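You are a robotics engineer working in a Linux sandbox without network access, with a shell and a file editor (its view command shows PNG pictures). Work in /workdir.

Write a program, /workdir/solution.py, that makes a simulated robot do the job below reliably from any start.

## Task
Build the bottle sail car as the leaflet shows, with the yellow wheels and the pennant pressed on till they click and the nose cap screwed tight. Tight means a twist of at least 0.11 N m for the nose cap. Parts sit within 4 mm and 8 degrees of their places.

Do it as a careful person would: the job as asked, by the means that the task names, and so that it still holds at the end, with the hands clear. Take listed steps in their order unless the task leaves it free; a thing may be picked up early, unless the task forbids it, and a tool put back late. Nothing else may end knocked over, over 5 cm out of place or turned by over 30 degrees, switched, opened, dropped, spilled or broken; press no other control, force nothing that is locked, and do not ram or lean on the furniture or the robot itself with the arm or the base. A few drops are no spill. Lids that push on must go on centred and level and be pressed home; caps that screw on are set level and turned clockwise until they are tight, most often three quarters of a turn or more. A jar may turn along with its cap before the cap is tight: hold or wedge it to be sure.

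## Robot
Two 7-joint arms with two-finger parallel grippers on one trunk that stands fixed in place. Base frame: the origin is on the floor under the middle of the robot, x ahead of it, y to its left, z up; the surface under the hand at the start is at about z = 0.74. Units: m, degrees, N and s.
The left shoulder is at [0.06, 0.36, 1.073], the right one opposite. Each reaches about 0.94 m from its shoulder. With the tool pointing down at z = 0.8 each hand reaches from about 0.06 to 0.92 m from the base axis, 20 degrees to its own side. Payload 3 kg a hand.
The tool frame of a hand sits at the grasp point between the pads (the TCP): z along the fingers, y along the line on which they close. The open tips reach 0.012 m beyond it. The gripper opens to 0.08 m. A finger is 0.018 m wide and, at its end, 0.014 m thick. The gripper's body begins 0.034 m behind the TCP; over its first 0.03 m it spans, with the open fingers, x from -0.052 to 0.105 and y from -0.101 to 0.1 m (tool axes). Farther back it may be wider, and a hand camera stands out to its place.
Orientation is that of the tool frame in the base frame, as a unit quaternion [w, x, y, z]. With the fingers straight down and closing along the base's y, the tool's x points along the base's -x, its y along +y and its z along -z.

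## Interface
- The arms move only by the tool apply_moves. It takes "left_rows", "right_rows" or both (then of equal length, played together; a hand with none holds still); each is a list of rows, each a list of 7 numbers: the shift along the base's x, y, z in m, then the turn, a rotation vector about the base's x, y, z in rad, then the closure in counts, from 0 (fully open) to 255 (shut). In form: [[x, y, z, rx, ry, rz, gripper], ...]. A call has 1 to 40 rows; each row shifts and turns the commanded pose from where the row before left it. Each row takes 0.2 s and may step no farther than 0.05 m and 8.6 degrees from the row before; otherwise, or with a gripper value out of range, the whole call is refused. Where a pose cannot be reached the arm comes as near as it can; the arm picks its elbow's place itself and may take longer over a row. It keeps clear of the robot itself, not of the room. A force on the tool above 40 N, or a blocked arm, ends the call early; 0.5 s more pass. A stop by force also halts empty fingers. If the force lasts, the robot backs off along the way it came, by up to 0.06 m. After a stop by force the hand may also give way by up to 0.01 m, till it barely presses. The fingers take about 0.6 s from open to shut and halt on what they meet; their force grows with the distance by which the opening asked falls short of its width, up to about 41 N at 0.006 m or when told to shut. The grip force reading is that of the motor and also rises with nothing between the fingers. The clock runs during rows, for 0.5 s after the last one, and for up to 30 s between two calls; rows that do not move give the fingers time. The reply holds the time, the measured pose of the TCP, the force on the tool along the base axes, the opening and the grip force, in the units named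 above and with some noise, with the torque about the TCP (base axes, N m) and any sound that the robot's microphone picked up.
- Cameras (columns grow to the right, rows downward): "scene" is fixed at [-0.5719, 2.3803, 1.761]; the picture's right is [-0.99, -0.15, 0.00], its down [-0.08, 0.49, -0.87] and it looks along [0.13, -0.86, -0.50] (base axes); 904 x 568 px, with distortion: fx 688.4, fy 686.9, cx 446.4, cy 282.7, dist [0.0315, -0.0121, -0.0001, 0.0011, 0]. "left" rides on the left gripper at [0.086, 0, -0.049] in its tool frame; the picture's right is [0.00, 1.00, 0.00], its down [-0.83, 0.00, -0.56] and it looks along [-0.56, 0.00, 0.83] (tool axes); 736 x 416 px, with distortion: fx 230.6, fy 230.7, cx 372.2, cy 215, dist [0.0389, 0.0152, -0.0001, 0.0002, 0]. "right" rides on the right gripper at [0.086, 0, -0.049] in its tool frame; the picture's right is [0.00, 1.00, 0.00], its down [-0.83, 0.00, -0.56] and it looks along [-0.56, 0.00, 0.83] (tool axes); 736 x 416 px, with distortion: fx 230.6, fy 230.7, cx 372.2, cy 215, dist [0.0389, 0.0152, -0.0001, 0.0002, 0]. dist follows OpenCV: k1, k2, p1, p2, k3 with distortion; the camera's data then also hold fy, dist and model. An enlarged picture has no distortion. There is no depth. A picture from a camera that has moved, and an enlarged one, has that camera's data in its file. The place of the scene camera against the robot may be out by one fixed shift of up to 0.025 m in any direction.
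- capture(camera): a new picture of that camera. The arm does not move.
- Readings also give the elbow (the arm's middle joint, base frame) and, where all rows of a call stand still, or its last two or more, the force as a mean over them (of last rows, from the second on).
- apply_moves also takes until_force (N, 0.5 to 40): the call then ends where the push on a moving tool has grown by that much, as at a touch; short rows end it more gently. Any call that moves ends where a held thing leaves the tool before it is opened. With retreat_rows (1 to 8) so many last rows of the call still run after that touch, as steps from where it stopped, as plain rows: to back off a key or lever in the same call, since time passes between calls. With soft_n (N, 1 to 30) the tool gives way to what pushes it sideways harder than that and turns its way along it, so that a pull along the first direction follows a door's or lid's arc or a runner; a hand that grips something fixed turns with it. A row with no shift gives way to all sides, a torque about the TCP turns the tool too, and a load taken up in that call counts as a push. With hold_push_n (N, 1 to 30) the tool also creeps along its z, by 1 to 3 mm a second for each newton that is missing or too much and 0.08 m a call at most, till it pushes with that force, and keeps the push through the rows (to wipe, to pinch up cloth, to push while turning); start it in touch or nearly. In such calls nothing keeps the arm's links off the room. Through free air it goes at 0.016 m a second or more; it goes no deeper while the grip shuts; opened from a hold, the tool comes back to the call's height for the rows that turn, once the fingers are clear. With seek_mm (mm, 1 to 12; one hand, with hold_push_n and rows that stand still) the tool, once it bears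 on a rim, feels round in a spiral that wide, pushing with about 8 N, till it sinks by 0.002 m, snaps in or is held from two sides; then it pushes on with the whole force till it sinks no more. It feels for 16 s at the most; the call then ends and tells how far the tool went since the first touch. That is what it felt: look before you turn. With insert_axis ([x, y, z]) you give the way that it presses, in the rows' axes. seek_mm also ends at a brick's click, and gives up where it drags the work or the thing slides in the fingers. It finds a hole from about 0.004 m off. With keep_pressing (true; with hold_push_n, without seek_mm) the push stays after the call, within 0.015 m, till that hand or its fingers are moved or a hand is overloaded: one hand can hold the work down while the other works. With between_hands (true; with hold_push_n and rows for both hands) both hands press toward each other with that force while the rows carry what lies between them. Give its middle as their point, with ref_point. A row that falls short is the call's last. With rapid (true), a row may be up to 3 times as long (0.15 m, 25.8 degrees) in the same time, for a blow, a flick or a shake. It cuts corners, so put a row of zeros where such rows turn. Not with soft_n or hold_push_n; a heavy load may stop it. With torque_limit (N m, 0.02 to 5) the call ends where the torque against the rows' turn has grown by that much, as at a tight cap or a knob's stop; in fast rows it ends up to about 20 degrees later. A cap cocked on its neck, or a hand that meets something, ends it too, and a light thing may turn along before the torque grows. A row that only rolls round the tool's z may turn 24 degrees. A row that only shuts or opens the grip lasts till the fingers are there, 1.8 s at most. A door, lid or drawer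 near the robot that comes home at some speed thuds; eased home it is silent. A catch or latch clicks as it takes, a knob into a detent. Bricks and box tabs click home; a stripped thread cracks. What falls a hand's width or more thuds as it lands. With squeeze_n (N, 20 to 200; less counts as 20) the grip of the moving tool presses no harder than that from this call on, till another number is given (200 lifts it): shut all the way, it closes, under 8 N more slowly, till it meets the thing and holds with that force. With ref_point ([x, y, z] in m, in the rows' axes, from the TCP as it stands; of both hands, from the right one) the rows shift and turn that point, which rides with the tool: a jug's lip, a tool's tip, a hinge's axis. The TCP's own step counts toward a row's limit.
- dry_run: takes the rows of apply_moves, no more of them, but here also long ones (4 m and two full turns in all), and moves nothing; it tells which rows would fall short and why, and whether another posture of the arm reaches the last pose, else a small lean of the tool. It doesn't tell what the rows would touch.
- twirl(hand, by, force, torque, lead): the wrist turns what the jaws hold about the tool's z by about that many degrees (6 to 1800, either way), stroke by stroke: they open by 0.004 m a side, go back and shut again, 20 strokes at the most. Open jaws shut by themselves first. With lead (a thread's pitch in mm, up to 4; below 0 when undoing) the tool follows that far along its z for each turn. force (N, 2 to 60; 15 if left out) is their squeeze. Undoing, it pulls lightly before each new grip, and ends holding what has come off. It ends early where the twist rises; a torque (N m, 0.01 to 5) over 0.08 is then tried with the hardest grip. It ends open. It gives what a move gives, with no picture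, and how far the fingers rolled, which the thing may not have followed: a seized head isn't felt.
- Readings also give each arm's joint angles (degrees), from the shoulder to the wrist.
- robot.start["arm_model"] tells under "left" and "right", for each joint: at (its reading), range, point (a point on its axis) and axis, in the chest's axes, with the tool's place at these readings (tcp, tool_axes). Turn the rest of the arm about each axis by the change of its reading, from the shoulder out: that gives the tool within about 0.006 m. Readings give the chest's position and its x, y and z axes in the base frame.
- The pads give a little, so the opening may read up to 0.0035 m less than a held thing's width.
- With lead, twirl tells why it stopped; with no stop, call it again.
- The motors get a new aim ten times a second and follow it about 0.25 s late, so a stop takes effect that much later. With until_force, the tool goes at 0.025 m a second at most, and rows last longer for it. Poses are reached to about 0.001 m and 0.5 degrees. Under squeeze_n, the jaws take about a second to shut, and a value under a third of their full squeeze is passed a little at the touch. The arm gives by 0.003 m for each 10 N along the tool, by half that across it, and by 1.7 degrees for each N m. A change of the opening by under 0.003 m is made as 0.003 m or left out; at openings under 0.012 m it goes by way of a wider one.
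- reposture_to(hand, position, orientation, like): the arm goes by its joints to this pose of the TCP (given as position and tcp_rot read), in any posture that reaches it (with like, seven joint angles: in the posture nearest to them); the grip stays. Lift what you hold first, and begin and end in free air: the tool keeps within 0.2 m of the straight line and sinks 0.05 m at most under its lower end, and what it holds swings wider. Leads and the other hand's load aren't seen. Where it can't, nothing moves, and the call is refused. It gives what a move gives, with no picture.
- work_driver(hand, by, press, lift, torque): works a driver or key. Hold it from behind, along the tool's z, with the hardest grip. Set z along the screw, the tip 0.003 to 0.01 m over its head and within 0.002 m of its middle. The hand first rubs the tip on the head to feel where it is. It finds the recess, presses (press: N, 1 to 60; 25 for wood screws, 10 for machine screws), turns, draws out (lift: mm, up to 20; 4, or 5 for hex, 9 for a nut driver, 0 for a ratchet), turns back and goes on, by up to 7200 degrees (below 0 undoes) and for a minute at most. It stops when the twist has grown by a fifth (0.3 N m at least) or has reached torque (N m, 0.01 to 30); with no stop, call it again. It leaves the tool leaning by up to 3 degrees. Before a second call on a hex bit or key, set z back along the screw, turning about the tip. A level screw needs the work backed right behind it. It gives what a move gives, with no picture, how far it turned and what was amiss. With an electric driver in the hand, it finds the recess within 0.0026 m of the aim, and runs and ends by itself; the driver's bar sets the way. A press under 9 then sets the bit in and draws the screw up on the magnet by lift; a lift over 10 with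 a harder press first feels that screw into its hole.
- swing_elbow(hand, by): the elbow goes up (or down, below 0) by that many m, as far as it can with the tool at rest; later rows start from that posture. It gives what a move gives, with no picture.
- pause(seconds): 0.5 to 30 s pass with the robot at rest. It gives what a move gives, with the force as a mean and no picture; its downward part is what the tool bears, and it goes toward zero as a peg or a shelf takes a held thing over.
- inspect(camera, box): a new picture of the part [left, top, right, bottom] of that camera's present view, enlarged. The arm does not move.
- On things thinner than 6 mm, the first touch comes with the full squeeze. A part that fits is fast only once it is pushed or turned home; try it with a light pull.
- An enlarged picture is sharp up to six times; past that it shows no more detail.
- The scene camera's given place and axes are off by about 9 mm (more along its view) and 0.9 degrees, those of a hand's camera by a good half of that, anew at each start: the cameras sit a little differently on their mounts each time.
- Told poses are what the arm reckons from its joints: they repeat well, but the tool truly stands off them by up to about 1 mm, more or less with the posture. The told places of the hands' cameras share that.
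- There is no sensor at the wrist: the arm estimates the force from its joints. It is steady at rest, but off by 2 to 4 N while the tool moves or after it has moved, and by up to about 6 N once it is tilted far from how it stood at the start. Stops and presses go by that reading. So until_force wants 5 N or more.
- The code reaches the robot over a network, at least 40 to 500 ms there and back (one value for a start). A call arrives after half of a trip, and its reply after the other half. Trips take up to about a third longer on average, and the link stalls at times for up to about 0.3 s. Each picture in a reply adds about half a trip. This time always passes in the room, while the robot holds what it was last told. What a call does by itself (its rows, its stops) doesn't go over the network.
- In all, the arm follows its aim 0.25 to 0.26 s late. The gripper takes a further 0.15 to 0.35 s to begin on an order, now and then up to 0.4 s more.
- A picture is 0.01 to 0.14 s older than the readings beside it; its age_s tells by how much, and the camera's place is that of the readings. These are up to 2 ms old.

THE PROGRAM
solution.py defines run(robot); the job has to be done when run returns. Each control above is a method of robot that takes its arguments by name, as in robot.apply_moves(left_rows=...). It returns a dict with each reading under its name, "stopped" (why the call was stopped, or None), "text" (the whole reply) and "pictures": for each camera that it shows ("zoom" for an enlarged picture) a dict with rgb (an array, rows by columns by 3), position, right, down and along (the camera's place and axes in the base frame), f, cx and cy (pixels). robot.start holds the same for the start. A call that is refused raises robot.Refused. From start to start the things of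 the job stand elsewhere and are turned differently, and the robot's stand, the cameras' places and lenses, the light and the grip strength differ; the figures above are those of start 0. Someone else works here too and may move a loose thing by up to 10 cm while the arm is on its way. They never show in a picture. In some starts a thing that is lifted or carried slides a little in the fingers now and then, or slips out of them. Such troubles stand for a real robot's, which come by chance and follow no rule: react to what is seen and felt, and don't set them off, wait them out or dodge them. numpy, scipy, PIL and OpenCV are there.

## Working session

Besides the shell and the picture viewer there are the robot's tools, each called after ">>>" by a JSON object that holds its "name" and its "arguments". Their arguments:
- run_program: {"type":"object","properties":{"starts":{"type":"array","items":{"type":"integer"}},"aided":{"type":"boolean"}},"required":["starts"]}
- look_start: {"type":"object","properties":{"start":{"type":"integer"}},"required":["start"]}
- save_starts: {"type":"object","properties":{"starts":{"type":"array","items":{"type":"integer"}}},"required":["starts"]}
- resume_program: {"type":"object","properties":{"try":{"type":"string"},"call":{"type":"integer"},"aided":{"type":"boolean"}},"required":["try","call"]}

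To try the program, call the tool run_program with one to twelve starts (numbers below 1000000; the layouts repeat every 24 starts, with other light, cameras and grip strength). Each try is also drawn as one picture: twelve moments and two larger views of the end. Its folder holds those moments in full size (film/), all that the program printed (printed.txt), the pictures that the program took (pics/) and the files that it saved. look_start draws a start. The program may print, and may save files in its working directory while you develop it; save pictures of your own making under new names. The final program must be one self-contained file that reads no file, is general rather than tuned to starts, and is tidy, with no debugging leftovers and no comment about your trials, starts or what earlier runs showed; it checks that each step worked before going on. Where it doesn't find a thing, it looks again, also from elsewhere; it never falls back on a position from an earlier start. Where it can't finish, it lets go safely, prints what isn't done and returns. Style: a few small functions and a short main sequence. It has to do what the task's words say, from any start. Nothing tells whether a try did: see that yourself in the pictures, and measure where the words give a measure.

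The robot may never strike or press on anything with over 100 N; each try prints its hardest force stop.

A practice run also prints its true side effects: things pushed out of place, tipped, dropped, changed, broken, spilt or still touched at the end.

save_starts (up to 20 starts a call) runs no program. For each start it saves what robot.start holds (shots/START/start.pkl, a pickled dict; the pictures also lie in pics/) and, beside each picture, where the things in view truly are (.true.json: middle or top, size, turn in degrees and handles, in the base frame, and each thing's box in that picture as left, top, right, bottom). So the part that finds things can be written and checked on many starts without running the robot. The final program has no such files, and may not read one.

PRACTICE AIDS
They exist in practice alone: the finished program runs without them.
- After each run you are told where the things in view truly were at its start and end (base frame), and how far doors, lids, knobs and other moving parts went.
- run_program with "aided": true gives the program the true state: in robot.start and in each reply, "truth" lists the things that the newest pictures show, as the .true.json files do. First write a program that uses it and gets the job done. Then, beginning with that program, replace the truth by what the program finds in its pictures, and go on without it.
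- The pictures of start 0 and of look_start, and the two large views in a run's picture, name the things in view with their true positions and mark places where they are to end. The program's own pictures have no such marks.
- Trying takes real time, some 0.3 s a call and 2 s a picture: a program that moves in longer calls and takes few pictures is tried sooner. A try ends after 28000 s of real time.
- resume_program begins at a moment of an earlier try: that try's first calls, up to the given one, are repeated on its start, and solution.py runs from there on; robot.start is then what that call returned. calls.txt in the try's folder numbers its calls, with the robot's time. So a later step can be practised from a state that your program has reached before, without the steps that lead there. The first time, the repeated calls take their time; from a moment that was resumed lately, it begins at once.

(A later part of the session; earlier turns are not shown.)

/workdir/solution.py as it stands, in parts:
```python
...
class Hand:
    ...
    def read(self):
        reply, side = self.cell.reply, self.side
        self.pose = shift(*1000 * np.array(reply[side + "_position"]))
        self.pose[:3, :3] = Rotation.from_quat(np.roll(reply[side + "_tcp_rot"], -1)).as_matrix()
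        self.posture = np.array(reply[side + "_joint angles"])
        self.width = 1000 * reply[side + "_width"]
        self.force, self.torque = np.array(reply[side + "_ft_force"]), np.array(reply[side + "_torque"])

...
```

```bash
cd /workdir && cat src/i_*.py src/j_*.py; cat mk.py e13.py dev.py; cat /tmp/f1.txt; ps aux | grep t9
```

```text
# ---------------------------------------------------------------- assembling

def way_out(cell, seat):
    return Z if seat.kind is BOTTLE else cell.seat_pose(seat)[:3, 2]


def mouth_of(cell, seat):
    """Where a part first meets its seat."""
    return place_of(cell.seat_pose(seat)) + (seat.stroke + seat.kind.corners[:, 2].min()) * way_out(cell, seat)


def loose_part(cell, kind):
    """The loose part of a kind that is nearest to the car."""
    parts = [thing for thing in cell.all(kind) if thing not in cell.built.values()]
    if not parts:
        raise Trouble(f"no {kind.name} is in sight")
    return min(parts, key=lambda part: (part.carrier is None, np.linalg.norm(part.middle - cell.car.middle)))


def fetch_for(cell, seat, car_pose, spins=(0,)):
    """Fetches the part for a seat, with a grip that will do when the car stands in a given pose."""
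    part, motion = loose_part(cell, seat.kind), car_pose @ inv(cell.car.pose)
    pose, way = motion @ cell.seat_pose(seat), motion[:3, :3] @ way_out(cell, seat)
    hands = [getattr(cell, seat.side)] if seat.side else cell.hands
    like = car_pose @ seat.tool if seat.side else None
    return part, fetch(cell, part, lambda: [
        Reach(hand, part, pose @ turn(z=spin), 10, like, way, car_pose, 2 * bool(spin)) for hand in hands for spin in spins])


def tool_at(plan, part, seat, out):
    """The tool's pose that has the part so far out of its seat."""
    cell = plan.hand.cell
    return shift(*out * way_out(cell, seat)) @ tool_for(part, cell.seat_pose(seat), plan.end)


def sight(hand, part, seat):
    """Measures a part and what it goes onto, with both cameras."""
    cell = hand.cell
    points = np.vstack([part.corners, mouth_of(cell, seat) + 35 * np.r_[np.eye(3), -np.eye(3)]])
    measure([hand, hand.other], [part] + family(cell.built[seat.base]), points)


def line_up(plan, part, seat):
    """Brings a held part to just before its seat."""
    hand, cell = plan.hand, plan.hand.cell
    travel(hand, tool_at(plan, part, seat, seat.stroke + 15))
    if seat.hold is None:
        take_vantage(hand.other, mouth_of(cell, seat), 280, avoid=[hand.eye], elevations=(20, 35),
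                     targets=[part, cell.built[seat.base]])
    hand.way_back = hand.pose
    sight(hand, part, seat)
    hand.go(tool_at(plan, part, seat, seat.stroke + 4), 4, 2)
    sight(hand, part, seat)


def standing(cell, part, seat):
    """How far a part is out of its seat, and how far its tip is off the seat's line."""
    home, way = cell.seat_pose(seat), way_out(cell, seat)
    tip = (0, 0, part.kind.corners[:, 2].min())
    away = moved(part.pose, tip) - moved(home, tip)
    return away @ way, np.linalg.norm(np.cross(away, way))


def slide_in(plan, part, seat, short=0.0):
    """Slides a lined-up part in, up to short of home. If it meets the rim, it is tried again a little aside."""
    hand, cell = plan.hand, plan.hand.cell
    across = swung(np.eye(4), Z, way_out(cell, seat))[:3, :2]
    for aside in ((0, 0), (0, 0), (1, 0), (-1, 0), (0, 1), (0, -1)):
        before, inside = (shift(*across @ aside) @ tool_at(plan, part, seat, seat.stroke + out) for out in (2.5, -5))
        hand.follow([before] + line(before, inside, 1), until_force=6)
        sight(hand, part, seat)
        out, off = standing(cell, part, seat)
        if out < seat.stroke - 3 and off < 2:
            hand.go(tool_at(plan, part, seat, short - 0.5), 4, until_force=7)
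            sight(hand, part, seat)
            return
        hand.go(tool_at(plan, part, seat, seat.stroke + 4), 4, 2)
        sight(hand, part, seat)
    raise Trouble(f"the {part.kind.name} does not go in")


def leave(hand, part, name):
    """Lets go of a part in its seat."""
    cell, seat = hand.cell, SEATS[name]
    part.ride(cell.built[seat.base])
    part.offset, cell.built[name] = seat.pose, part
    let_go(hand, 10)


def push(plan, part, seat, limit):
    """Pushes a lined-up part on, bit by bit, till it clicks or the force is at the limit. Tells the arms' give."""
    hand, cell = plan.hand, plan.hand.cell
    way, idle, clicks = way_out(cell, seat), hand.force, cell.clicks
    start, pushed = standing(cell, part, seat)[0], 0
    while cell.clicks == clicks and (hand.force - idle) @ way < limit and pushed < start + 3 + 1.3 * limit:
        step = 3 if limit > 20 and (hand.force - idle) @ way < 10 else 1.5
        pushed += step
        hand.follow([shift(*-step * way) @ hand.pose] * 3)
        log("push", pushed, "out %.1f off %.1f" % standing(cell, part, seat), "F %.1f" % ((hand.force - idle) @ way), hand.force - idle, hand.other.force)
    return pushed - start + standing(cell, part, seat)[0]


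def press_on(plan, part, name):
    """Presses a lined-up part on till it clicks, and lets go of it."""
    hand, cell, seat = plan.hand, plan.hand.cell, SEATS[name]
    clicks, give = cell.clicks, push(plan, part, seat, 33)
    hand.follow([shift(*give * way_out(cell, seat)) @ hand.pose] * 3)
    state(hand, "eased")
    if cell.clicks == clicks:
        raise Trouble(f"the {name} did not click")
    leave(hand, part, name)


def fit_axles(cell):
    """The right hand holds the chassis just above the table while the left one slides the axles in."""
    car, place = cell.car, make_room(cell, AXLES + WHEELS, 180)
    raised = shift(z=15) @ place
    carry = fetch(cell, car, lambda: [Reach(cell.right, car, raised, like=raised @ BY_POSTS)])
    travel(cell.right, raised @ inv(car.offset))
    for name in [name for name in AXLES if name not in cell.built]:
        axle, plan = fetch_for(cell, SEATS[name], car.pose)
        line_up(plan, axle, SEATS[name])
        slide_in(plan, axle, SEATS[name])
        leave(cell.left, axle, name)
    park(cell.left)
    put(carry._replace(pose=settled(cell, car, place)), car)


def levelled(car):
    """The car's pose when it is tipped up level about its red wheels and clear of the table."""
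    pose = swung(car.pose, Z, Z, moved(car.pose, (0, -30.5, -21)))
    return shift(z=TABLE + 23 - pose[2, 3]) @ pose


def fit_wheel(cell, name):
    """The left hand holds an axle level by its red wheel while the right one presses a yellow wheel on."""
    car, seat, holder = cell.car, SEATS[name], cell.left
    station(cell, WHEELS, 180)
    wheel, plan = fetch_for(cell, seat, levelled(car))
    travel(plan.hand, shift(z=10) @ tool_at(plan, wheel, seat, 45))
    hold_like(holder, cell.built[seat.base], seat.hold)
    car.ride(holder)
    holder.go(levelled(car) @ inv(car.offset), 3, 2)
    measure([holder], family(cell.built[seat.base]))
    line_up(plan, wheel, seat)
    plan.hand.follow([tool_at(plan, wheel, seat, seat.stroke + 2)] * 3)
    press_on(plan, wheel, name)
    park(plan.hand)
    holder.go(shift(z=-2) @ holder.pose)
    let_go(holder)


def screw_tight(hand, seat):
    """Turns the cap clockwise, stroke by stroke, till the hand that holds the bottle feels it tight."""
    cell, holder = hand.cell, hand.other
    axis, start, idle = cell.seat_pose(seat), hand.pose, holder.torque
    for stroke in range(30):
        for angle in np.linspace(0, STROKE, 9)[1:]:
            stop = hand.follow([axis @ turn(z=-5) @ inv(axis) @ hand.pose] * 3, torque_limit=0.2)
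            twist = (idle - holder.torque) @ axis[:3, 2]
            log("screw", stroke, angle, "twist %.3f own %.3f" % (twist, hand.torque @ axis[:3, 2]), "F", hand.force @ axis[:3, 2], holder.force @ axis[:3, 2], moved(inv(axis), place_of(hand.pose)), stop or "")
            if twist > 0.18:
                return
        peek(cell, axis)
        hand.set_jaws(40)
        hand.go(start, 20, 7)
        hand.set_jaws(0)
        hand.follow([shift(*-0.8 * axis[:3, 2]) @ hand.pose] * 2)
    raise Trouble("the cap does not come tight")


def fit_cap(cell, name):
    """The right hand holds the bottle while the left one screws the cap on."""
    seat = SEATS[name]
    station(cell, [name], -90)
    cap, plan = fetch_for(cell, seat, cell.car.pose)
    travel(plan.hand, tool_at(plan, cap, seat, 60))
    hold_like(cell.right, cell.built["bottle"], seat.hold)
    axis = cell.seat_pose(seat)
    plan = plan._replace(end=axis @ turn(z=STROKE / 2) @ inv(axis) @ plan.end)
    line_up(plan, cap, seat)
    plan.hand.follow([tool_at(plan, cap, seat, seat.stroke + 2)] * 3)
    push(plan, cap, seat, 4)
    sight(plan.hand, cap, seat)
    log("cap stands", standing(cell, cap, seat))
    screw_tight(plan.hand, seat)
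    leave(plan.hand, cap, name)
    peek(cell, cell.seat_pose(seat))
    let_go(cell.right)


def fit_from_above(cell, name):
    """Lowers a part into its seat while the other hand's camera watches.

    A part for the mast that can't be brought pointing aft is set on it pointing elsewhere, and taken anew from there.
    """
    seat, short = SEATS[name], 3 * (name == "pennant")
    if name == "bottle":
        station(cell, ["cap"], -90)
    part, plan = fetch_for(cell, seat, cell.car.pose, range(0, 360, 30) if seat.base == "mast" else (0,))
    if gap_between(plan.pose, cell.seat_pose(seat))[1] > 15 and not part.kind.spins:
        loosely = seat._replace(pose=inv(cell.built["mast"].pose) @ plan.pose)
        line_up(plan, part, loosely)
        slide_in(plan, part, loosely, short)
        part.ride(cell.built["mast"])
        let_go(plan.hand, 10)
        part, plan = fetch_for(cell, seat, cell.car.pose)
    line_up(plan, part, seat)
    slide_in(plan, part, seat, short)
    log("stands", standing(cell, part, seat), misfit(part, cell.seat_pose(seat)))
    if short:
        press_on(plan, part, name)
    else:
        leave(plan.hand, part, name)


# ---------------------------------------------------------------- the job

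def back_off(hand):
    """Backs a hand out of whatever was under way. It keeps a part only if that can't be set down properly."""
    if hand.held and hand.width < 1.5:
        hand.cell.lose(hand.held)
    if hand.held and hand.way_back is not None:
        hand.go(hand.way_back, 3, 2)
        hand.way_back = None
    try:
        if hand.held and hand.held is not hand.cell.car:
            measure([hand], [hand.held])
            if not set_down(hand):
                return
    except Trouble as trouble:
        print(trouble)
    if hand.held:
        lower(hand)
    elif hand.closure:
        let_go(hand)
    hand.set_jaws(80)


def recover(cell):
    for hand in sorted(cell.hands, key=lambda hand: hand.closure < 255 or hand.held in (None, cell.car)):
        back_off(hand)


def build(cell):
    """Fills the seats that are still empty, in the leaflet's order."""
    if any(hand.play is UNTRUED for hand in cell.hands) or not cell.ready:
        get_bearings(cell)
        cell.ready = True
    for name in SEATS:
        if name not in cell.built:
            save(cell, name.replace(" ", "_"))
            survey(cell)
            if name in AXLES:
                fit_axles(cell)
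            else:
                {WHEEL: fit_wheel, CAP: fit_cap}.get(SEATS[name].kind, fit_from_above)(cell, name)
    survey(cell)


def run(robot):
    cell = Cell(robot)
    resume(cell)
    for _ in range(8):
        try:
            return build(cell)
        except Trouble as trouble:
            print(f"{trouble}; trying again")
            log("TROUBLE", trouble)
            recover(cell)
    print("Not done:", ", ".join(name for name in SEATS if name not in cell.built))
# mk.py [final | exp.py [state.pkl]]
import sys,glob,base64
src=''.join(open(f).read() for f in sorted(glob.glob('src/?_*.py')))
if sys.argv[1:2]!=['final']:
    src+=open('dev.py').read()
    if len(sys.argv)>2: src+='\nSTATE=%r\n'%base64.b64encode(open(sys.argv[2],'rb').read())
    if len(sys.argv)>1: src+=open(sys.argv[1]).read()
open('solution.py','w').write(src)

# dev: skip a step that failed twice
def run(robot):
    cell = Cell(robot); fails = collections.Counter()
    for _ in range(14):
        try:
            return build(cell)
        except Trouble as trouble:
            print(f"{trouble}; trying again"); log("TROUBLE", trouble)
            name = next((n for n in SEATS if n not in cell.built), None); fails[name] += 1
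            try: recover(cell)
            except Trouble as e: log("TROUBLE in recover", e)
            if fails[name] >= 2 and name in ("bottle", "cap", "fin", "sail", "pennant"):
                SEATS.pop(name); log("SKIP", name)
                if name == "bottle": SEATS.pop("cap")
            if fails[name] >= 4: break


# ======== dev only
import pickle, base64, time, os
np.set_printoptions(precision=1, suppress=True, linewidth=200)
_N=[0]; _CELL=[None]; _LOG=[None]
def log(*a):
    if _LOG[0] is None: _LOG[0]=open('log.txt' if 'Fake' not in globals() else '/tmp/log.txt','w')
    print('%6.1f'%(_CELL[0].reply['t'] if _CELL[0] else 0),*a,file=_LOG[0],flush=True)
def six(T): return step_between(np.eye(4),T)
def draw(view,things,scene):
    im=(np.clip(view.rgb,0,1)**0.85*255).astype(np.uint8).copy()
    bodies=[b for t in {*scene,*things} for b in t.bodies()]
    for t in things:
        m=Match(view,t,1.0,bodies)
        for p,o,s in zip(view.pixels(moved(t.pose,m.points)),m.offsets,m.strengths):
            ok=abs(o)<max(1.2,0.6*m.scale)
            cv2.circle(im,tuple((p*16).round().astype(int)),16,(0,255,0) if ok and s>0.2 else (255,255,0) if ok else (255,0,0),-1,cv2.LINE_AA,4)
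    return im[::-1,::-1]
_fit=fit
def fit(doubts,views,scene,reach,*a,**k):
    before=[t.pose for t in doubts]; t0=time.process_time()
    if _CELL[0] is not None and not getattr(fit,'quiet',False) and 'Fake' not in globals():
        T=list({*scene,*doubts}); ix=lambda c: T.index(c) if c in T else None
        loose=a[0] if a else ()
        pickle.dump(dict(things=[(t.kind.name,t.pose,ix(t.carrier)) for t in T],doubts=[(ix(t),d) for t,d in doubts.items()],reach=reach,play=tuple(a[1]),
            views=[dict(told=v.told,camera=v.camera,f=v.f,centre=v.centre,loose=v in loose,gains=getattr(v,'gains',np.ones(3)),blockers=[(s.corners,p) for s,p in v.blockers]) for v in views]),open(f'fit{_N[0]+1:03d}.pkl','wb'))
    r=_fit(doubts,views,scene,reach,*a,**k)
    if _CELL[0] is not None and not getattr(fit,'quiet',False):
        _N[0]+=1; dt=time.process_time()-t0
        log(f'  fit#{_N[0]} ({dt:.1f}s)',*[f'{t.kind.name} {s.sum()/max(len(s),1):.2f}/{len(s)} d={step_between(b,t.pose)}' for t,b,s in zip(doubts,before,r[1])])
        cv2.imwrite(f'fit{_N[0]:03d}.jpg',np.hstack([draw(v,list(doubts),scene) for v in views[-2:]])[...,::-1])
    return r
_V=[]
def vdict(v): return dict(told=v.told,camera=v.mounted,f=v.f,centre=v.centre,gains=v.gains,blockers=[(s.corners,p) for s,p in v.blockers])
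_vi=View.__init__
def _v(self,picture,mount=np.eye(4),gains=np.ones(3),blockers=()): _vi(self,picture,mount,gains,blockers); self.gains=gains; _V.append(self); del _V[:-4]
View.__init__=_v
_POST=open('postures.txt' if 'Fake' not in globals() and not os.path.exists('src') else '/dev/null','w')
_call=Cell.call; _init=Cell.__init__
def _i(self,robot): _init(self,robot); _CELL[0]=self; self.n=0
def _c(self,control,**a):
    try: _call(self,control,**a)
    except Trouble: log('SLIP/REFUSED',self.reply['text'][-200:].replace('\n',' | ')); raise
    r=self.reply
    if 'Fake' not in globals():
        for h in self.hands:
            if h.side+'_rows' in a: print(h.side,r['t'],*h.posture,*h.pose[:3].ravel().round(4),*h.force,*h.torque,*h.other.force,*h.other.torque,file=_POST,flush=True)
    extra={k:v for k,v in r.items() if k not in ('text','pictures','t','stopped','truth') and not k.startswith(('left','right','chest'))}
    opts={k:v for k,v in a.items() if not k.endswith('_rows')}
    if 'click' in r.get('text','') or 'crack' in r.get('text','') or 'thud' in r.get('text',''): log('TEXT',r['text'][-300:].replace('\n',' | '))
    if r['stopped'] or extra or opts:
        for h in self.hands:
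            if h.side+'_rows' in a: log('    ',h.side[0],len(a[h.side+'_rows']),opts,place_of(h.pose),'w%.1f'%h.width,'F',h.force,'M',r[h.side+'_torque'],r['stopped'] or '',extra or '')
_ask=Cell.ask
def _a(self,control,**a):
    r=_ask(self,control,**a)
    if control=='dry_run' and 'short' in r['text']: log('   DRY',len(list(a.values())[0]),r['text'][:170])
    return r
Cell.ask=_a; Cell.__init__=_i; Cell.call=_c
KINDS={k.name:k for k in list(globals().values()) if isinstance(k,Kind)}; KINDS.update({k.holder.name:k.holder for k in KINDS.values() if k.holder})
def show(a):
    if isinstance(a,Thing): return a.kind.name
    if isinstance(a,Hand): return a.side
    if isinstance(a,Plan): return 'plan(inf)' if a.hand is None else f'plan({a.hand.side} c={a.cost:.2f} w={a.width} at {place_of(a.start).round()} z{a.start[:3,2]} x{a.start[:3,0]} -> {place_of(a.end).round()} z{a.end[:3,2]} x{a.end[:3,0]})'
    if isinstance(a,np.ndarray) and a.shape==(4,4): return f'pose{place_of(a).round()} h{heading(a[:3,0]):.0f}'
    if isinstance(a,(str,int,float,bool)): return str(a)
    if isinstance(a,(list,tuple)) and not isinstance(a,Seat): return '['+' '.join(map(show,a))+']'
    return ''
def traced(name):
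    f=globals()[name]
    def g(*a,**k):
        log(name,*[show(x) for x in a]); t=time.process_time()
        try: r=f(*a,**k)
        except Trouble as e: log(name,'TROUBLE',e); raise
        if name.startswith(('plan_')): log('  ->',show(r),'(%.1fs)'%(time.process_time()-t))
        return r
    globals()[name]=g
for _n in 'lower back_off station make_room line_up slide_in press_on empty_hands set_down grasp put let_go fetch hold plan_regrip plan_work_place insert press screw_on calibrate survey recover look_round'.split():
    if _n in globals(): traced(_n)
def quiet(name):
    f=globals()[name]
    def g(*a,**k):
        fit.quiet=True; t=time.process_time()
        if name=='recognise' and 'Fake' not in globals() and _CELL[0]:
            _N[0]+=1; rec=dict(things=[(t.kind.name,t.pose) for t in a[0].things],cand=[t.kind.name for t in a[1]],place=a[3],table=(a[0].table,a[0].table_half),play=np.maximum(a[2].play,a[2].other.play)); del _V[:]
        try: r=f(*a,**k)
        finally: fit.quiet=False
        if name=='recognise' and 'Fake' not in globals() and _CELL[0]: pickle.dump(dict(rec,views=[vdict(v) for v in _V]),open(f'rec{_N[0]:03d}.pkl','wb'))
        if name=='recognise' and _CELL[0]: log('  recognise#%d'%_N[0],a[1][0].kind.colour,a[2].side,a[3].round(),'->',r and (r.kind.name,r.middle.round(),r.pose[2,:3].round(2).tolist(),round(heading(r.pose[:3,0]))),'%.1fs'%(time.process_time()-t))
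        elif name!='recognise' and not r: log('  GONE',a[1].kind.name)
        return r
    globals()[name]=g
quiet('recognise'); quiet('still_there')
def state(h,tag=''): log(tag,h.side,place_of(h.pose),'w%.1f'%h.width,'F',h.force,'M',h.cell.reply[h.side+'_torque'])
def save(cell,name):
    idx=lambda c: None if c is None else c.side if isinstance(c,Hand) else cell.things.index(c)
    d=dict(things=[(t.kind.name,t.offset,idx(t.carrier),{k:v for k,v in t.__dict__.items() if k not in ('kind','offset','carrier')}) for t in cell.things],reply={k:v for k,v in cell.reply.items() if k not in('pictures','text','arm_model','truth')},hands=[(h.closure,h.mount,h.gains) for h in cell.hands],built={k:idx(v) for k,v in cell.built.items() if v in cell.things},table=(cell.table,cell.table_half))
    pickle.dump(d,open(f'/tmp/fs/{cell.robot.n}_{name}.pkl' if 'Fake' in globals() else f'state_{name}.pkl','wb'))
    log('SAVED',name,'t=%.2f'%cell.reply['t'])
def resume(cell):
    if 'STATE' in globals(): restore(cell,STATE); cell.ready=True
def restore(cell,blob):
    d=pickle.loads(base64.b64decode(blob))
    cell.things=[Thing(KINDS[n] if n in KINDS else holder_kind(KINDS[n.replace(' holder','')]),o) for n,o,c,e in d['things']]
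    for t,(n,o,c,e) in zip(cell.things,d['things']):
        t.carrier=None if c is None else getattr(cell,c) if isinstance(c,str) else cell.things[c]; t.__dict__.update(e)
    for h,(c,m,g) in zip(cell.hands,d['hands']): h.closure,h.mount,h.gains=c,m,g
    cell.lost=[]
    for h in cell.hands: h.play=TRUED
    if 'built' in d: cell.built={k:cell.things[v] for k,v in d['built'].items()}; cell.table,cell.table_half=d['table']
def peek(cell,pose):
    if 'Fake' in globals(): return
    _N[0]+=1; vs=[h.view(place_of(pose),35) for h in cell.hands]; log('  peek#%d'%_N[0])
    cv2.imwrite(f'fit{_N[0]:03d}.jpg',np.hstack([draw(v,[],[]) for v in vs])[...,::-1])
== layout 5
   built 10 sim 843 s, calls 378, cpu 94 s
== layout 19
agent     6468  0.0  0.0   7696  3256 ?        S    02:33   0:00 timeout 500 python t9.py 5 19
agent     6584  0.0  0.0   4148  2584 ?        R    02:38   0:00 grep t9
```

```bash
cd /workdir && kill 6473; python mk.py e13.py && python -c "import ast;ast.parse(open('solution.py').read())" && cp -r src /tmp/src_bak4 && tail -30 /tmp/log.txt | cut -c1-200; cat lg.sh; cat t9.py; wc fake.py
```

```text
 354.0      l 5 {'until_force': 8} [585.4  51.3 761.3] w59.9 F [-0.9 -1.9 -0.3] M [0.32, -0.01, 0.2]  
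 355.0      l 1 {'squeeze_n': 200} [585.4  51.3 761.3] w41.0 F [-0.9 -1.9 -0.3] M [0.32, -0.01, 0.2]  
 357.2 level left [586.8  56.3 763. ] w41.0 F [-0.9 -1.9 -0.3] M [0.32, -0.01, 0.2]
 365.2 push 0 out 12.5 F 0.2 2.1 [-0.2 -0.2 -2.3] [-0.9 -1.9 -0.3] [586.8  56.3 763. ]
 366.6 push 1 out 11.0 F 0.2 2.1 [-0.2 -0.2 -2.3] [-0.9 -1.9 -0.3] [586.8  56.3 763. ]
 368.0 push 2 out 9.5 F 0.2 2.1 [-0.2 -0.2 -2.3] [-0.9 -1.9 -0.3] [586.8  56.3 763. ]
 369.4 push 3 out 8.0 F 0.2 2.1 [-0.2 -0.2 -2.3] [-0.9 -1.9 -0.3] [586.8  56.3 763. ]
 370.8 push 4 out 6.5 F 0.2 2.1 [-0.2 -0.2 -2.3] [-0.9 -1.9 -0.3] [586.8  56.3 763. ]
 372.2 push 5 out 5.0 F 0.2 2.1 [-0.2 -0.2 -2.3] [-0.9 -1.9 -0.3] [586.8  56.3 763. ]
 373.6 push 6 out 3.5 F 0.2 2.1 [-0.2 -0.2 -2.3] [-0.9 -1.9 -0.3] [586.8  56.3 763. ]
 375.0 push 7 out 2.0 F 0.2 2.1 [-0.2 -0.2 -2.3] [-0.9 -1.9 -0.3] [586.8  56.3 763. ]
 376.4 push 8 out 0.5 F 0.2 2.1 [-0.2 -0.2 -2.3] [-0.9 -1.9 -0.3] [586.8  56.3 763. ]
 377.8 push 9 out -1.0 F 0.2 2.1 [-0.2 -0.2 -2.3] [-0.9 -1.9 -0.3] [586.8  56.3 763. ]
 379.2 push 10 out -2.5 F 0.2 2.1 [-0.2 -0.2 -2.3] [-0.9 -1.9 -0.3] [586.8  56.3 763. ]
 380.6 push 11 out -4.0 F 0.2 2.1 [-0.2 -0.2 -2.3] [-0.9 -1.9 -0.3] [586.8  56.3 763. ]
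 382.0 push 12 out -5.5 F 0.2 2.1 [-0.2 -0.2 -2.3] [-0.9 -1.9 -0.3] [586.8  56.3 763. ]
 383.4 push 13 out -7.0 F 0.2 2.1 [-0.2 -0.2 -2.3] [-0.9 -1.9 -0.3] [586.8  56.3 763. ]
 384.8 push 14 out -8.5 F 0.2 2.1 [-0.2 -0.2 -2.3] [-0.9 -1.9 -0.3] [586.8  56.3 763. ]
 386.2 push 15 out -10.0 F 0.2 2.1 [-0.2 -0.2 -2.3] [-0.9 -1.9 -0.3] [586.8  56.3 763. ]
 387.6 push 16 out -11.5 F 0.2 2.1 [-0.2 -0.2 -2.3] [-0.9 -1.9 -0.3] [586.8  56.3 763. ]
 389.0 push 17 out -13.0 F 0.2 2.1 [-0.2 -0.2 -2.3] [-0.9 -1.9 -0.3] [586.8  56.3 763. ]
 390.4 push 18 out -14.5 F 0.2 2.1 [-0.2 -0.2 -2.3] [-0.9 -1.9 -0.3] [586.8  56.3 763. ]
 391.8 push 19 out -16.0 F 0.2 2.1 [-0.2 -0.2 -2.3] [-0.9 -1.9 -0.3] [586.8  56.3 763. ]
 393.2 push 20 out -17.5 F 0.2 2.1 [-0.2 -0.2 -2.3] [-0.9 -1.9 -0.3] [586.8  56.3 763. ]
 394.6 push 21 out -19.0 F 0.2 2.1 [-0.2 -0.2 -2.3] [-0.9 -1.9 -0.3] [586.8  56.3 763. ]
 396.0 push 22 out -20.5 F 0.2 2.1 [-0.2 -0.2 -2.3] [-0.9 -1.9 -0.3] [586.8  56.3 763. ]
 397.4 push 23 out -22.0 F 0.2 2.1 [-0.2 -0.2 -2.3] [-0.9 -1.9 -0.3] [586.8  56.3 763. ]
 398.8 push 24 out -23.5 F 0.2 2.1 [-0.2 -0.2 -2.3] [-0.9 -1.9 -0.3] [586.8  56.3 763. ]
 400.2 push 25 out -25.0 F 0.2 2.1 [-0.2 -0.2 -2.3] [-0.9 -1.9 -0.3] [586.8  56.3 763. ]
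 400.2 [25.  0.]
# lg.sh rundir t0 t1
awk -v t=$2 -v u=${3:-99999} '$1>t && $1<u' runs/$1/log.txt | grep -v -E "back_off|let_go|survey|make_room|station|plan_work|fetch|slide_in|until_force.: 8|squeeze_n| (grasp|line_up|hold|put) TROUBLE" | sed -E 's/plan\((left|right) c=[0-9.]+ w=([0-9.]+) at (\[[^]]*\]) (z\[[^]]*\]).*\) /plan(\1 w\2 \3 \4) /; s/ \([0-9.]+s\)//; s/ +/ /g; s/ M \[[^]]*\]//' | cut -c1-170
# t9.py N... : whole job on the kinematic fake
import sys,time,traceback
exec(open('fake.py').read()); exec(open('tw.py').read())
VERB=len(sys.argv)==2
def log(*a):
    if VERB and not str(a[0]).startswith(('push','screw','    ')): print('%6.1f'%(_CELL[0].reply['t'] if _CELL[0] else 0),*a,flush=True)
    elif a[0]=='TROUBLE': print('   ',*a)
_c0=Cell.__init__
def ci(s,robot): _c0(s,robot); robot.cell=s
Cell.__init__=ci
Hand.view=lambda s,*a,**k: None
fit=lambda d,*a,**k:(1,[np.ones(20)]*len(d))
os.makedirs('/tmp/fs',exist_ok=True)
FROM=os.environ.get('FROM')
def resume(cell):
    if FROM:
        b=open(f'/tmp/fs/{cell.robot.n}_{FROM}.pkl','rb').read(); restore(cell,base64.b64encode(b)); cell.ready=True
        cell.robot.r=cell.reply=pickle.loads(b)['reply']
        for h in cell.hands: h.read()
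def get_bearings(cell):
    truth_world(cell,truths.load(cell.robot.n)); cell.lost=[]; cell.built={'chassis':cell.all(CHASSIS)[0]}
    for h in cell.hands: h.play=TRUED
    b=cell.all(BOARD); cell.table=shift(470,0); cell.table_half=725
    xs=np.vstack([t.corners for t in cell.things]); cell.table=shift(min(xs[:,0].min()-5,470),np.clip(0,xs[:,1].max()-700,xs[:,1].min()+700))
def survey(cell,kit=None):
    for h in cell.hands: park(h)
_g=grasp
def grasp(plan,thing):
    plan.hand.expect=plan.width-1
    return _g(plan,thing)
_am=Fake.apply_moves
def am(s,**k):
    r=dict(_am(s,**k)); r['text']=''; r.pop('heard',0); r['stopped']=None
    c=s.cell
    for h in c.hands:
        if h.side+'_rows' in k:
            T=shift(*1000*np.array(r[h.side+'_position'])); T[:3,:3]=Rotation.from_quat(np.roll(r[h.side+'_tcp_rot'],-1)).as_matrix()
            for t in h.load:
                if t.carrier is h and t.kind in (WHEEL,PENNANT):
                    for n,seat in SEATS.items():
                        if seat.kind is t.kind and n not in c.built and seat.base in c.built and np.linalg.norm(place_of(T@t.offset)-place_of(c.seat_pose(seat)))<0.8: r['heard']='snap'
            if 'torque_limit' in k:
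                s.turned=getattr(s,'turned',0)+5
                if s.turned>330: r['right_torque']=list(-0.3*c.seat_pose(SEATS['cap'])[:3,2])
    s.r=r
    return r
Fake.apply_moves=am
for n in map(int,sys.argv[1:]):
    r=Fake(n); r.n=n; t=time.time(); print('== layout',n,flush=True)
    try: run(r)
    except Exception: traceback.print_exc()
    print('   built',len(r.cell.built)-1,'sim %.0f s, calls %d, cpu %.0f s'%(r.r['t'],r.calls,time.time()-t),flush=True)
  24   82 1353 fake.py
```

>>> {"name": "run_program", "arguments": {"starts": [101,102,104]}}

```text
start 101: the program ran to its end; ended at 675 s after 313 calls; force stops 0; side effects: none; picture: runs/025_start101/film.png
truly, at the start (base frame, m): car chassis middle [0.724, 0.041, 0.762], turned -76.0 degrees; wheel axle middle [0.706, 0.389, 0.77], turned -91.0 degrees; wheel axle middle [0.705, 0.314, 0.77], turned -91.0 degrees; body bottle middle [0.593, 0.221, 0.802], turned -72.0 degrees; sail mast middle [0.81, -0.3, 0.837], turned -92.0 degrees; striped sail middle [0.8, -0.182, 0.794], turned -92.0 degrees; tail fin middle [0.682, -0.276, 0.774], turned -92.0 degrees; cap wheel middle [0.829, 0.389, 0.77], turned -91.0 degrees; cap wheel middle [0.828, 0.314, 0.77], turned -91.0 degrees; nose cap middle [0.901, 0.514, 0.746], turned -29.0 degrees; mast pennant middle [0.637, -0.123, 0.754], turned -23.0 degrees; sail car second parts board middle [0.739, -0.219, 0.757], turned -92.0 degrees; sail car first parts board middle [0.758, 0.313, 0.756], turned -91.0 degrees
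truly, at the end (base frame, m): car chassis middle [0.68, 0.055, 0.768], turned 180.0 degrees; wheel axle middle [0.614, 0.06, 0.753], turned -180.0 degrees; wheel axle middle [0.746, 0.059, 0.753], turned -179.0 degrees; body bottle middle [0.635, 0.542, 0.802], turned -91.0 degrees; sail mast middle [0.812, -0.301, 0.836], turned -92.0 degrees; striped sail middle [0.8, -0.182, 0.794], turned -92.0 degrees; tail fin middle [0.682, -0.276, 0.774], turned -92.0 degrees; cap wheel middle [0.829, 0.389, 0.77], turned -91.0 degrees; cap wheel middle [0.828, 0.314, 0.77], turned -91.0 degrees; nose cap middle [0.901, 0.514, 0.746], turned -29.0 degrees; mast pennant middle [0.636, -0.419, 0.745], turned 71.0 degrees
no grip on the yellow wheel serves; trying again
no grip on the yellow wheel serves; trying again
no grip on the yellow wheel serves; trying again
no grip on the yellow wheel serves; trying again

start 102: the program ran to its end; ended at 691 s after 380 calls; force stops 4, the hardest at 43 N; side effects: car wheel0 is still touched; picture: runs/025_start102/film.png
truly, at the start (base frame, m): car chassis middle [0.662, 0.045, 0.762], turned -94.0 degrees; wheel axle middle [0.612, 0.388, 0.77], turned -87.0 degrees; wheel axle middle [0.616, 0.314, 0.77], turned -87.0 degrees; body bottle middle [0.824, 0.066, 0.802], turned -118.0 degrees; sail mast middle [0.792, -0.349, 0.836], turned -91.0 degrees; striped sail middle [0.778, -0.23, 0.794], turned -91.0 degrees; tail fin middle [0.662, -0.326, 0.774], turned -91.0 degrees; cap wheel middle [0.735, 0.396, 0.77], turned -87.0 degrees; cap wheel middle [0.738, 0.322, 0.77], turned -87.0 degrees; nose cap middle [0.68, 0.519, 0.746], turned -85.0 degrees; mast pennant middle [0.719, -0.209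, 0.754], turned -122.0 degrees; sail car second parts board middle [0.718, -0.269, 0.757], turned -91.0 degrees; sail car first parts board middle [0.669, 0.316, 0.756], turned -87.0 degrees
truly, at the end (base frame, m): car chassis middle [0.622, 0.056, 0.768], turned 179.0 degrees; wheel axle middle [0.556, 0.061, 0.753], turned -179.0 degrees; wheel axle middle [0.688, 0.059, 0.753], turned -176.0 degrees; body bottle middle [0.824, 0.066, 0.802], turned -118.0 degrees; sail mast middle [0.792, -0.349, 0.836], turned -91.0 degrees; striped sail middle [0.778, -0.23, 0.794], turned -91.0 degrees; tail fin middle [0.662, -0.326, 0.774], turned -91.0 degrees; cap wheel middle [0.575, -0.031, 0.765], turned -168.0 degrees; cap wheel middle [0.608, -0.497, 0.761], turned 30.0 degrees; nose cap middle [0.68, 0.519, 0.746], turned -85.0 degrees; mast pennant middle [0.719, -0.209, 0.754], turned -122.0 degrees; sail car second parts board middle [0.718, -0.269, 0.757], turned -91.0 degrees; sail car first parts board middle [0.669, 0.318, 0.756], turned -87.0 degrees; leaflet middle [1.008, 0.032, 0.873], turned -85.0 degrees
the right hand did not arrive: stopped in row 10 (right hand): the force on the tool passed its limit at 43 N (the readings are from after the stop); the commanded pose is now the measured one; trying again
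the right hand did not arrive: stopped in row 21 (right hand): the force on the tool passed its limit at 40 N (the readings are from after the stop); the commanded pose is now the measured one; trying again
the right hand did not arrive: stopped in row 21 (right hand): the force on the tool passed its limit at 40 N (the readings are from after the stop); the commanded pose is now the measured one; trying again
the right hand did not arrive: stopped in row 8 (right hand): the force on the tool passed its limit at 40 N (the readings are from after the stop); the commanded pose is now the measured one; trying again

start 104: the program ran to its end; ended at 954 s after 562 calls; force stops 3, the hardest at 43 N; side effects: car wheel0 is still touched; picture: runs/025_start104/film.png
truly, at the start (base frame, m): car chassis middle [0.719, 0.123, 0.762], turned -82.0 degrees; wheel axle middle [0.643, 0.497, 0.77], turned -99.0 degrees; wheel axle middle [0.631, 0.423, 0.77], turned -99.0 degrees; body bottle middle [0.613, 0.206, 0.802], turned -69.0 degrees; sail mast middle [0.745, -0.26, 0.836], turned -80.0 degrees; striped sail middle [0.711, -0.145, 0.794], turned -80.0 degrees; tail fin middle [0.614, -0.26, 0.774], turned -80.0 degrees; cap wheel middle [0.765, 0.48, 0.77], turned -99.0 degrees; cap wheel middle [0.753, 0.406, 0.77], turned -99.0 degrees; nose cap middle [0.615, 0.0, 0.746], turned 6.0 degrees; mast pennant middle [0.554, -0.151, 0.754], turned 175.0 degrees; sail car second parts board middle [0.658, -0.194, 0.757], turned -80.0 degrees; sail car first parts board middle [0.684, 0.415, 0.756], turned -99.0 degrees
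truly, at the end (base frame, m): car chassis middle [0.616, 0.159, 0.768], turned -176.0 degrees; wheel axle middle [0.55, 0.158, 0.753], turned -177.0 degrees; wheel axle middle [0.682, 0.168, 0.753], turned -174.0 degrees; body bottle middle [0.589, 0.643, 0.802], turned -86.0 degrees; sail mast middle [0.745, -0.26, 0.836], turned -80.0 degrees; striped sail middle [0.711, -0.145, 0.794], turned -80.0 degrees; tail fin middle [0.614, -0.26, 0.774], turned -80.0 degrees; cap wheel middle [0.577, 0.06, 0.766], turned -167.0 degrees; cap wheel middle [0.577, -0.434, 0.746], turned -81.0 degrees; nose cap middle [0.651, -0.181, 0.755], turned -132.0 degrees; mast pennant middle [0.554, -0.151, 0.754], turned 175.0 degrees; sail car second parts board middle [0.658, -0.194, 0.757], turned -80.0 degrees; sail car first parts board middle [0.684, 0.415, 0.756], turned -99.0 degrees; leaflet middle [0.981, 0.115, 0.873], turned -98.0 degrees
the left hand has no clear way; trying again
the left hand has no clear way; trying again
the right hand did not arrive: stopped in row 24 (right hand): the force on the tool passed its limit at 43 N (the readings are from after the stop); the commanded pose is now the measured one; trying again
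the yellow wheel has to be taken anew; trying again
the right hand did not arrive: stopped in row 9 (right hand): the force on the tool passed its limit at 40 N (the readings are from after the stop); the commanded pose is now the measured one; trying again
the right hand did not arrive: stopped in row 8 (right hand): the force on the tool passed its limit at 40 N (the readings are from after the stop); the commanded pose is now the measured one; trying again
```

```bash
cd /workdir; grep -n "SAVED" runs/025_start10*/log.txt | cut -c1-100; bash lg.sh 025_start102 380 | grep -v "recognise\|GONE" | head -90
```

```text
runs/025_start101/log.txt:45: 326.2 SAVED front_axle t=326.20
runs/025_start101/log.txt:125: 599.3 SAVED rear_wheel t=599.30
runs/025_start101/log.txt:141: 627.6 SAVED rear_wheel t=627.60
runs/025_start101/log.txt:155: 647.3 SAVED rear_wheel t=647.30
runs/025_start101/log.txt:169: 660.8 SAVED rear_wheel t=660.80
runs/025_start102/log.txt:43: 273.8 SAVED front_axle t=273.80
runs/025_start102/log.txt:107: 460.2 SAVED rear_wheel t=460.20
runs/025_start102/log.txt:142: 530.9 SAVED rear_wheel t=530.90
runs/025_start102/log.txt:159: 552.9 SAVED rear_wheel t=552.90
runs/025_start102/log.txt:187: 583.9 SAVED rear_wheel t=583.90
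runs/025_start104/log.txt:44: 259.5 SAVED front_axle t=259.50
runs/025_start104/log.txt:119: 439.7 SAVED rear_axle t=439.70
runs/025_start104/log.txt:158: 520.8 SAVED rear_axle t=520.80
runs/025_start104/log.txt:194: 618.4 SAVED rear_wheel t=618.40
runs/025_start104/log.txt:229: 695.6 SAVED rear_wheel t=695.60
runs/025_start104/log.txt:279: 775.2 SAVED rear_wheel t=775.20
runs/025_start104/log.txt:342: 861.4 SAVED rear_wheel t=861.40
 383.3 l 9 {'until_force': 6} [688.8 166.4 779.2] w41.0 F [ 0.8 1.9 -0.7] 
 383.3 fit#50 axle 0.95/112 d=[-0.1 -0.4 0.3 0.3 0.7 -0.1] chassis 1.00/123 d=[-0.1 0.1 0.1 0.3 -0.1 -0.1]
 389.5 l 18 {'until_force': 7} [688.3 97.3 780.5] w41.0 F [ 2.3 0.3 -0.1] 
 389.5 fit#51 axle 0.95/170 d=[ 0.4 0.6 -0.7 0.1 0.2 -0.1] chassis 0.99/136 d=[-0.1 0.3 0.4 -0.2 0.1 0.2]
 393.8 grasp plan(left w42 [571. 387. 776.] z[ 0.5 0.3 -0.8]) axle
 406.9 fit#52 axle 0.83/60 d=[ 1.1 -0.7 0. -0. -0.1 0.1]
 413.6 fit#53 axle 0.81/68 d=[ 0.1 1.1 0.6 0.4 1.3 -0.2]
 413.6 line_up plan(left w42 [571. 387. 776.] z[ 0.5 0.3 -0.8]) axle 
 425.9 fit#54 axle 0.95/92 d=[-1.8 0.7 0.6 -0.5 1.6 -0. ] chassis 0.97/119 d=[ 0.7 -0.2 -0.3 -0.3 -0.3 0.1]
 428.9 fit#55 axle 0.91/111 d=[-0.2 -0.1 -0.1 0.1 -0.1 0.1] chassis 0.98/124 d=[-0.3 0. -0.1 -0.1 -0.1 0. ]
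 433.0 l 9 {'until_force': 6} [556.5 166.6 779.3] w40.8 F [0.6 0.3 0.9] 
 433.0 fit#56 axle 0.93/112 d=[-0.1 -0.5 0.6 -0.2 -0.3 0.1] chassis 0.99/122 d=[-0.1 0.2 0.2 0. 0. -0.1]
 438.8 l 17 {'until_force': 7} [556.4 99.8 781.2] w40.8 F [ 0.1 -0.4 2.3] 
 438.8 fit#57 axle 0.92/225 d=[ 0.1 0.6 -1.1 0.7 0.2 -0.1] chassis 1.00/183 d=[-0.3 0.2 -0.3 0.1 0. -0. ]
 450.0 put plan(right w64 [674. -60. 781.] z[-0. 0.6 -0.8]) chassis
 453.6 fit#58 chassis 0.99/142 d=[-1.4 -0.1 0.9 0.2 0.1 0.3]
 456.9 r 9 {'until_force': 7} [630.9 23.9 779.8] w63.2 F [-2.3 0.3 3. ] 
 460.2 fit#59 chassis 0.89/172 d=[ 0. -0.1 -0.1 -0.4 -0. -0.1]
 460.2 SAVED rear_wheel t=460.20
 467.3 -> [pose[620. 61. 761.] h180 []]
 467.3 plan_regrip yellow wheel []
 467.3 -> plan(left w42 [738. 324. 770.] z[ 0. 0. -1.])
 467.3 grasp plan(left w42 [738. 324. 770.] z[ 0. 0. -1.]) yellow wheel
 482.1 fit#60 yellow wheel 0.93/138 d=[-0.9 -0.9 0.6 -0. -0.7 0.2]
 488.9 fit#61 yellow wheel 0.80/362 d=[ 1.1 1.5 -1.2 0.1 0.8 0.1]
 488.9 put plan(left w42 [738. 324. 770.] z[ 0. 0. -1.]) yellow wheel
 494.9 fit#62 yellow wheel 0.81/369 d=[-1.3 0.6 0.4 -0. -0.4 -0. ]
 497.8 l 8 {'until_force': 7} [590.2 -60.3 761.8] w41.0 F [ 0. -0.2 1.1] 
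 500.7 fit#63 yellow wheel 1.00/174 d=[-4.3 -0.4 0.8 -0.8 -0.3 -0.2]
 500.7 grasp plan(right w42 [588. -64. 760.] z[-0.4 0.7 -0.7]) yellow wheel
 514.2 fit#64 yellow wheel 0.66/358 d=[-0.6 -2.3 0.5 0.8 0.4 0.5]
 521.0 fit#65 yellow wheel 0.81/434 d=[-0. -0.5 1.9 -0.3 0.1 -0.1]
 524.4 r 14 {} [575. -29.9 762.9] w41.4 F [ 0.4 -0.7 0.2] stopped in row 10 (right hand): the force on the tool passed its limit at 43 N (the readings are from after the 
 524.4 TROUBLE the right hand did not arrive: stopped in row 10 (right hand): the force on the tool passed its limit at 43 N (the readings are from after the stop); the c
 524.4 recover 
 524.4 fit#66 yellow wheel 0.81/429 d=[0.1 0. 0.5 0.3 0.4 0.3]
 524.4 set_down right
 527.9 l 1 {} [ 440.6 379.9 1079.9] w65.0 F [ 0.7 -2. 0.9] {'stops so far': '1, the hardest at 43 N'}
 529.6 l 5 {} [ 433.2 382.8 1124.2] w65.0 F [-0.6 -2.8 -0.8] {'stops so far': '1, the hardest at 43 N'}
 530.9 l 1 {} [ 433.3 382.7 1124.1] w80.0 F [-0.6 -2.9 -0.7] {'stops so far': '1, the hardest at 43 N'}
 530.9 SAVED rear_wheel t=530.90
 533.8 l 10 {} [ 439.6 379.9 1080.2] w80.0 F [ 1.3 -1. 0. ] {'stops so far': '1, the hardest at 43 N'}
 540.0 r 26 {} [ 439.7 -379.8 1079.7] w41.4 F [-1.9 1.7 0.1] {'stops so far': '1, the hardest at 43 N'}
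 540.0 -> [pose[620. 61. 761.] h180 []]
 550.0 r 26 {} [560.3 -46.6 763.4] w41.4 F [-1.6 1.3 0.1] stopped in row 21 (right hand): the force on the tool passed its limit at 40 N (the readings are from after the 
 550.0 TROUBLE the right hand did not arrive: stopped in row 21 (right hand): the force on the tool passed its limit at 40 N (the readings are from after the stop); the c
 550.0 recover 
 550.0 fit#67 yellow wheel 0.81/426 d=[ 0.2 -0.5 -0.2 -0.1 0.1 0. ]
 550.0 set_down right
 552.9 l 1 {} [ 439.5 380.1 1080.3] w80.0 F [ 1.1 -0.8 0.3] {'stops so far': '2, the hardest at 43 N'}
 552.9 SAVED rear_wheel t=552.90
 558.9 r 25 {} [ 439.7 -379.6 1079.6] w41.2 F [-1.5 -0.2 0.1] {'stops so far': '2, the hardest at 43 N'}
 558.9 -> [pose[620. 61. 761.] h180 []]
 568.4 r 26 {} [560.4 -47.1 763.6] w41.2 F [-1.8 -0.9 0.4] stopped in row 21 (right hand): the force on the tool passed its limit at 40 N (the readings are from after the
 568.4 TROUBLE the right hand did not arrive: stopped in row 21 (right hand): the force on the tool passed its limit at 40 N (the readings are from after the stop); the c
 568.4 recover 
 568.4 fit#68 yellow wheel 0.82/425 d=[ 0.5 -0.1 -0.2 0. 0.1 -0. ]
 568.4 set_down right
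 568.4 put plan(right w41 [591. -63. 758.] z[-0.4 0.7 -0.6]) yellow wheel
 573.0 r 13 {} [592.7 -63.2 787.7] w41.2 F [-1.9 0.7 -0.6] {'stops so far': '3, the hardest at 43 N'}
 573.0 fit#69 yellow wheel 0.78/425 d=[-0.8 -0. -0.3 0. -0. -0.1]
 575.9 r 8 {'until_force': 7} [591.8 -62.8 759.7] w41.2 F [-1.9 -1. -0.2] {'stops so far': '3, the hardest at 43 N'}
 577.0 r 1 {} [591.9 -62.9 759.9] w53.2 F [-1.6 0.4 0.3] {'stops so far': '3, the hardest at 43 N'}
 578.7 r 5 {} [608.7 -92.2 788.6] w53.2 F [-1.6 1.2 0.5] {'stops so far': '3, the hardest at 43 N'}
 578.7 fit#70 yellow wheel 0.68/358 d=[-2.1 -1.1 -0.2 0.2 0.1 -0.3]
 580.3 r 1 {} [608.5 -92.1 788.4] w65.2 F [-1.4 1. 0.8] {'stops so far': '3, the hardest at 43 N'}
 581.9 r 5 {} [ 626.2 -123.1 817.5] w65.2 F [ 1.1 0.8 -0.1] {'stops so far': '3, the hardest at 43 N'}
 583.0 r 1 {} [ 626. -122.7 817.4] w80.0 F [ 0.1 0.5 -0.7] {'stops so far': '3, the hardest at 43 N'}
 583.9 l 1 {} [ 439.6 379.9 1080.3] w80.0 F [ 0.2 -2.3 -0.4] {'stops so far': '3, the hardest at 43 N'}
 583.9 SAVED rear_wheel t=583.90
 589.5 r 23 {} [ 440. -379.9 1079.8] w80.0 F [-1.6 0.9 -0.3] {'stops so far': '3, the hardest at 43 N'}
 589.5 -> [pose[620. 61. 761.] h180 [yellow wheel]]
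 589.5 grasp plan(right w42 [585. -64. 762.] z[ 0. -0. -1.]) yellow wheel
 598.8 r 1 {} [ 440. -379.9 1079.8] w60.0 F [-1.3 1. -0.2] {'stops so far': '3, the hardest at 43 N'}
 604.5 r 24 {} [584.2 -64.3 807.2] w60.0 F [-1.8 0. 1.4] {'stops so far': '3, the hardest at 43 N'}
 604.5 fit#71 yellow wheel 0.97/175 d=[ 3.3 2.1 -0.6 -0.2 -0. -0.3]
 606.1 r 2 {} [587.8 -61.1 781.2] w60.0 F [-1. -0.7 0.2] {'stops so far': '3, the hardest at 43 N'}
 610.8 r 5 {} [588.2 -62.6 801.5] w40.8 F [ 0.2 1.5 -0.5] {'stops so far': '3, the hardest at 43 N'}
 610.8 fit#72 yellow wheel 0.68/297 d=[-0.5 -0. 0.2 -0.4 -0.4 0.4]
 610.8 put plan(right w42 [585. -64. 762.] z[ 0. -0. -1.]) yellow wheel
 619.8 r 37 {} [ 604.1 -494.7 790.8] w40.8 F [-0.1 1.1 0.5] {'stops so far': '3, the hardest at 43 N'}
 619.8 fit#73 yellow wheel 0.71/302 d=[-0.7 -1. -0.8 3.3 1.7 -0.2]
 622.7 r 8 {'until_force': 7} [ 604.9 -493.5 761.1] w40.8 F [-0.1 -0.3 0.2] {'stops so far': '3, the hardest at 43 N'}
 623.8 r 1 {} [ 604.9 -493.5 761.1] w52.8 F [-0.1 -0.4 0.3] {'stops so far': '3, the hardest at 43 N'}
 625.5 r 5 {} [ 603. -490.2 805.7] w52.8 F [-0.9 -0.5 0.1] {'stops so far': '3, the hardest at 43 N'}
 625.5 fit#74 yellow wheel 0.98/172 d=[ 2.5 -0.2 -0.3 0.5 0.4 0.5]
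 625.5 plan_regrip yellow wheel []
 625.5 -> plan(left w42 [734. 399. 770.] z[ 0. 0. -1.])
 625.5 grasp plan(left w42 [734. 399. 770.] z[ 0. 0. -1.]) yellow wheel
 635.0 r 20 {} [ 439.7 -381. 1079.9] w52.8 F [0.3 0.8 0.9] {'stops so far': '3, the hardest at 43 N'}
```

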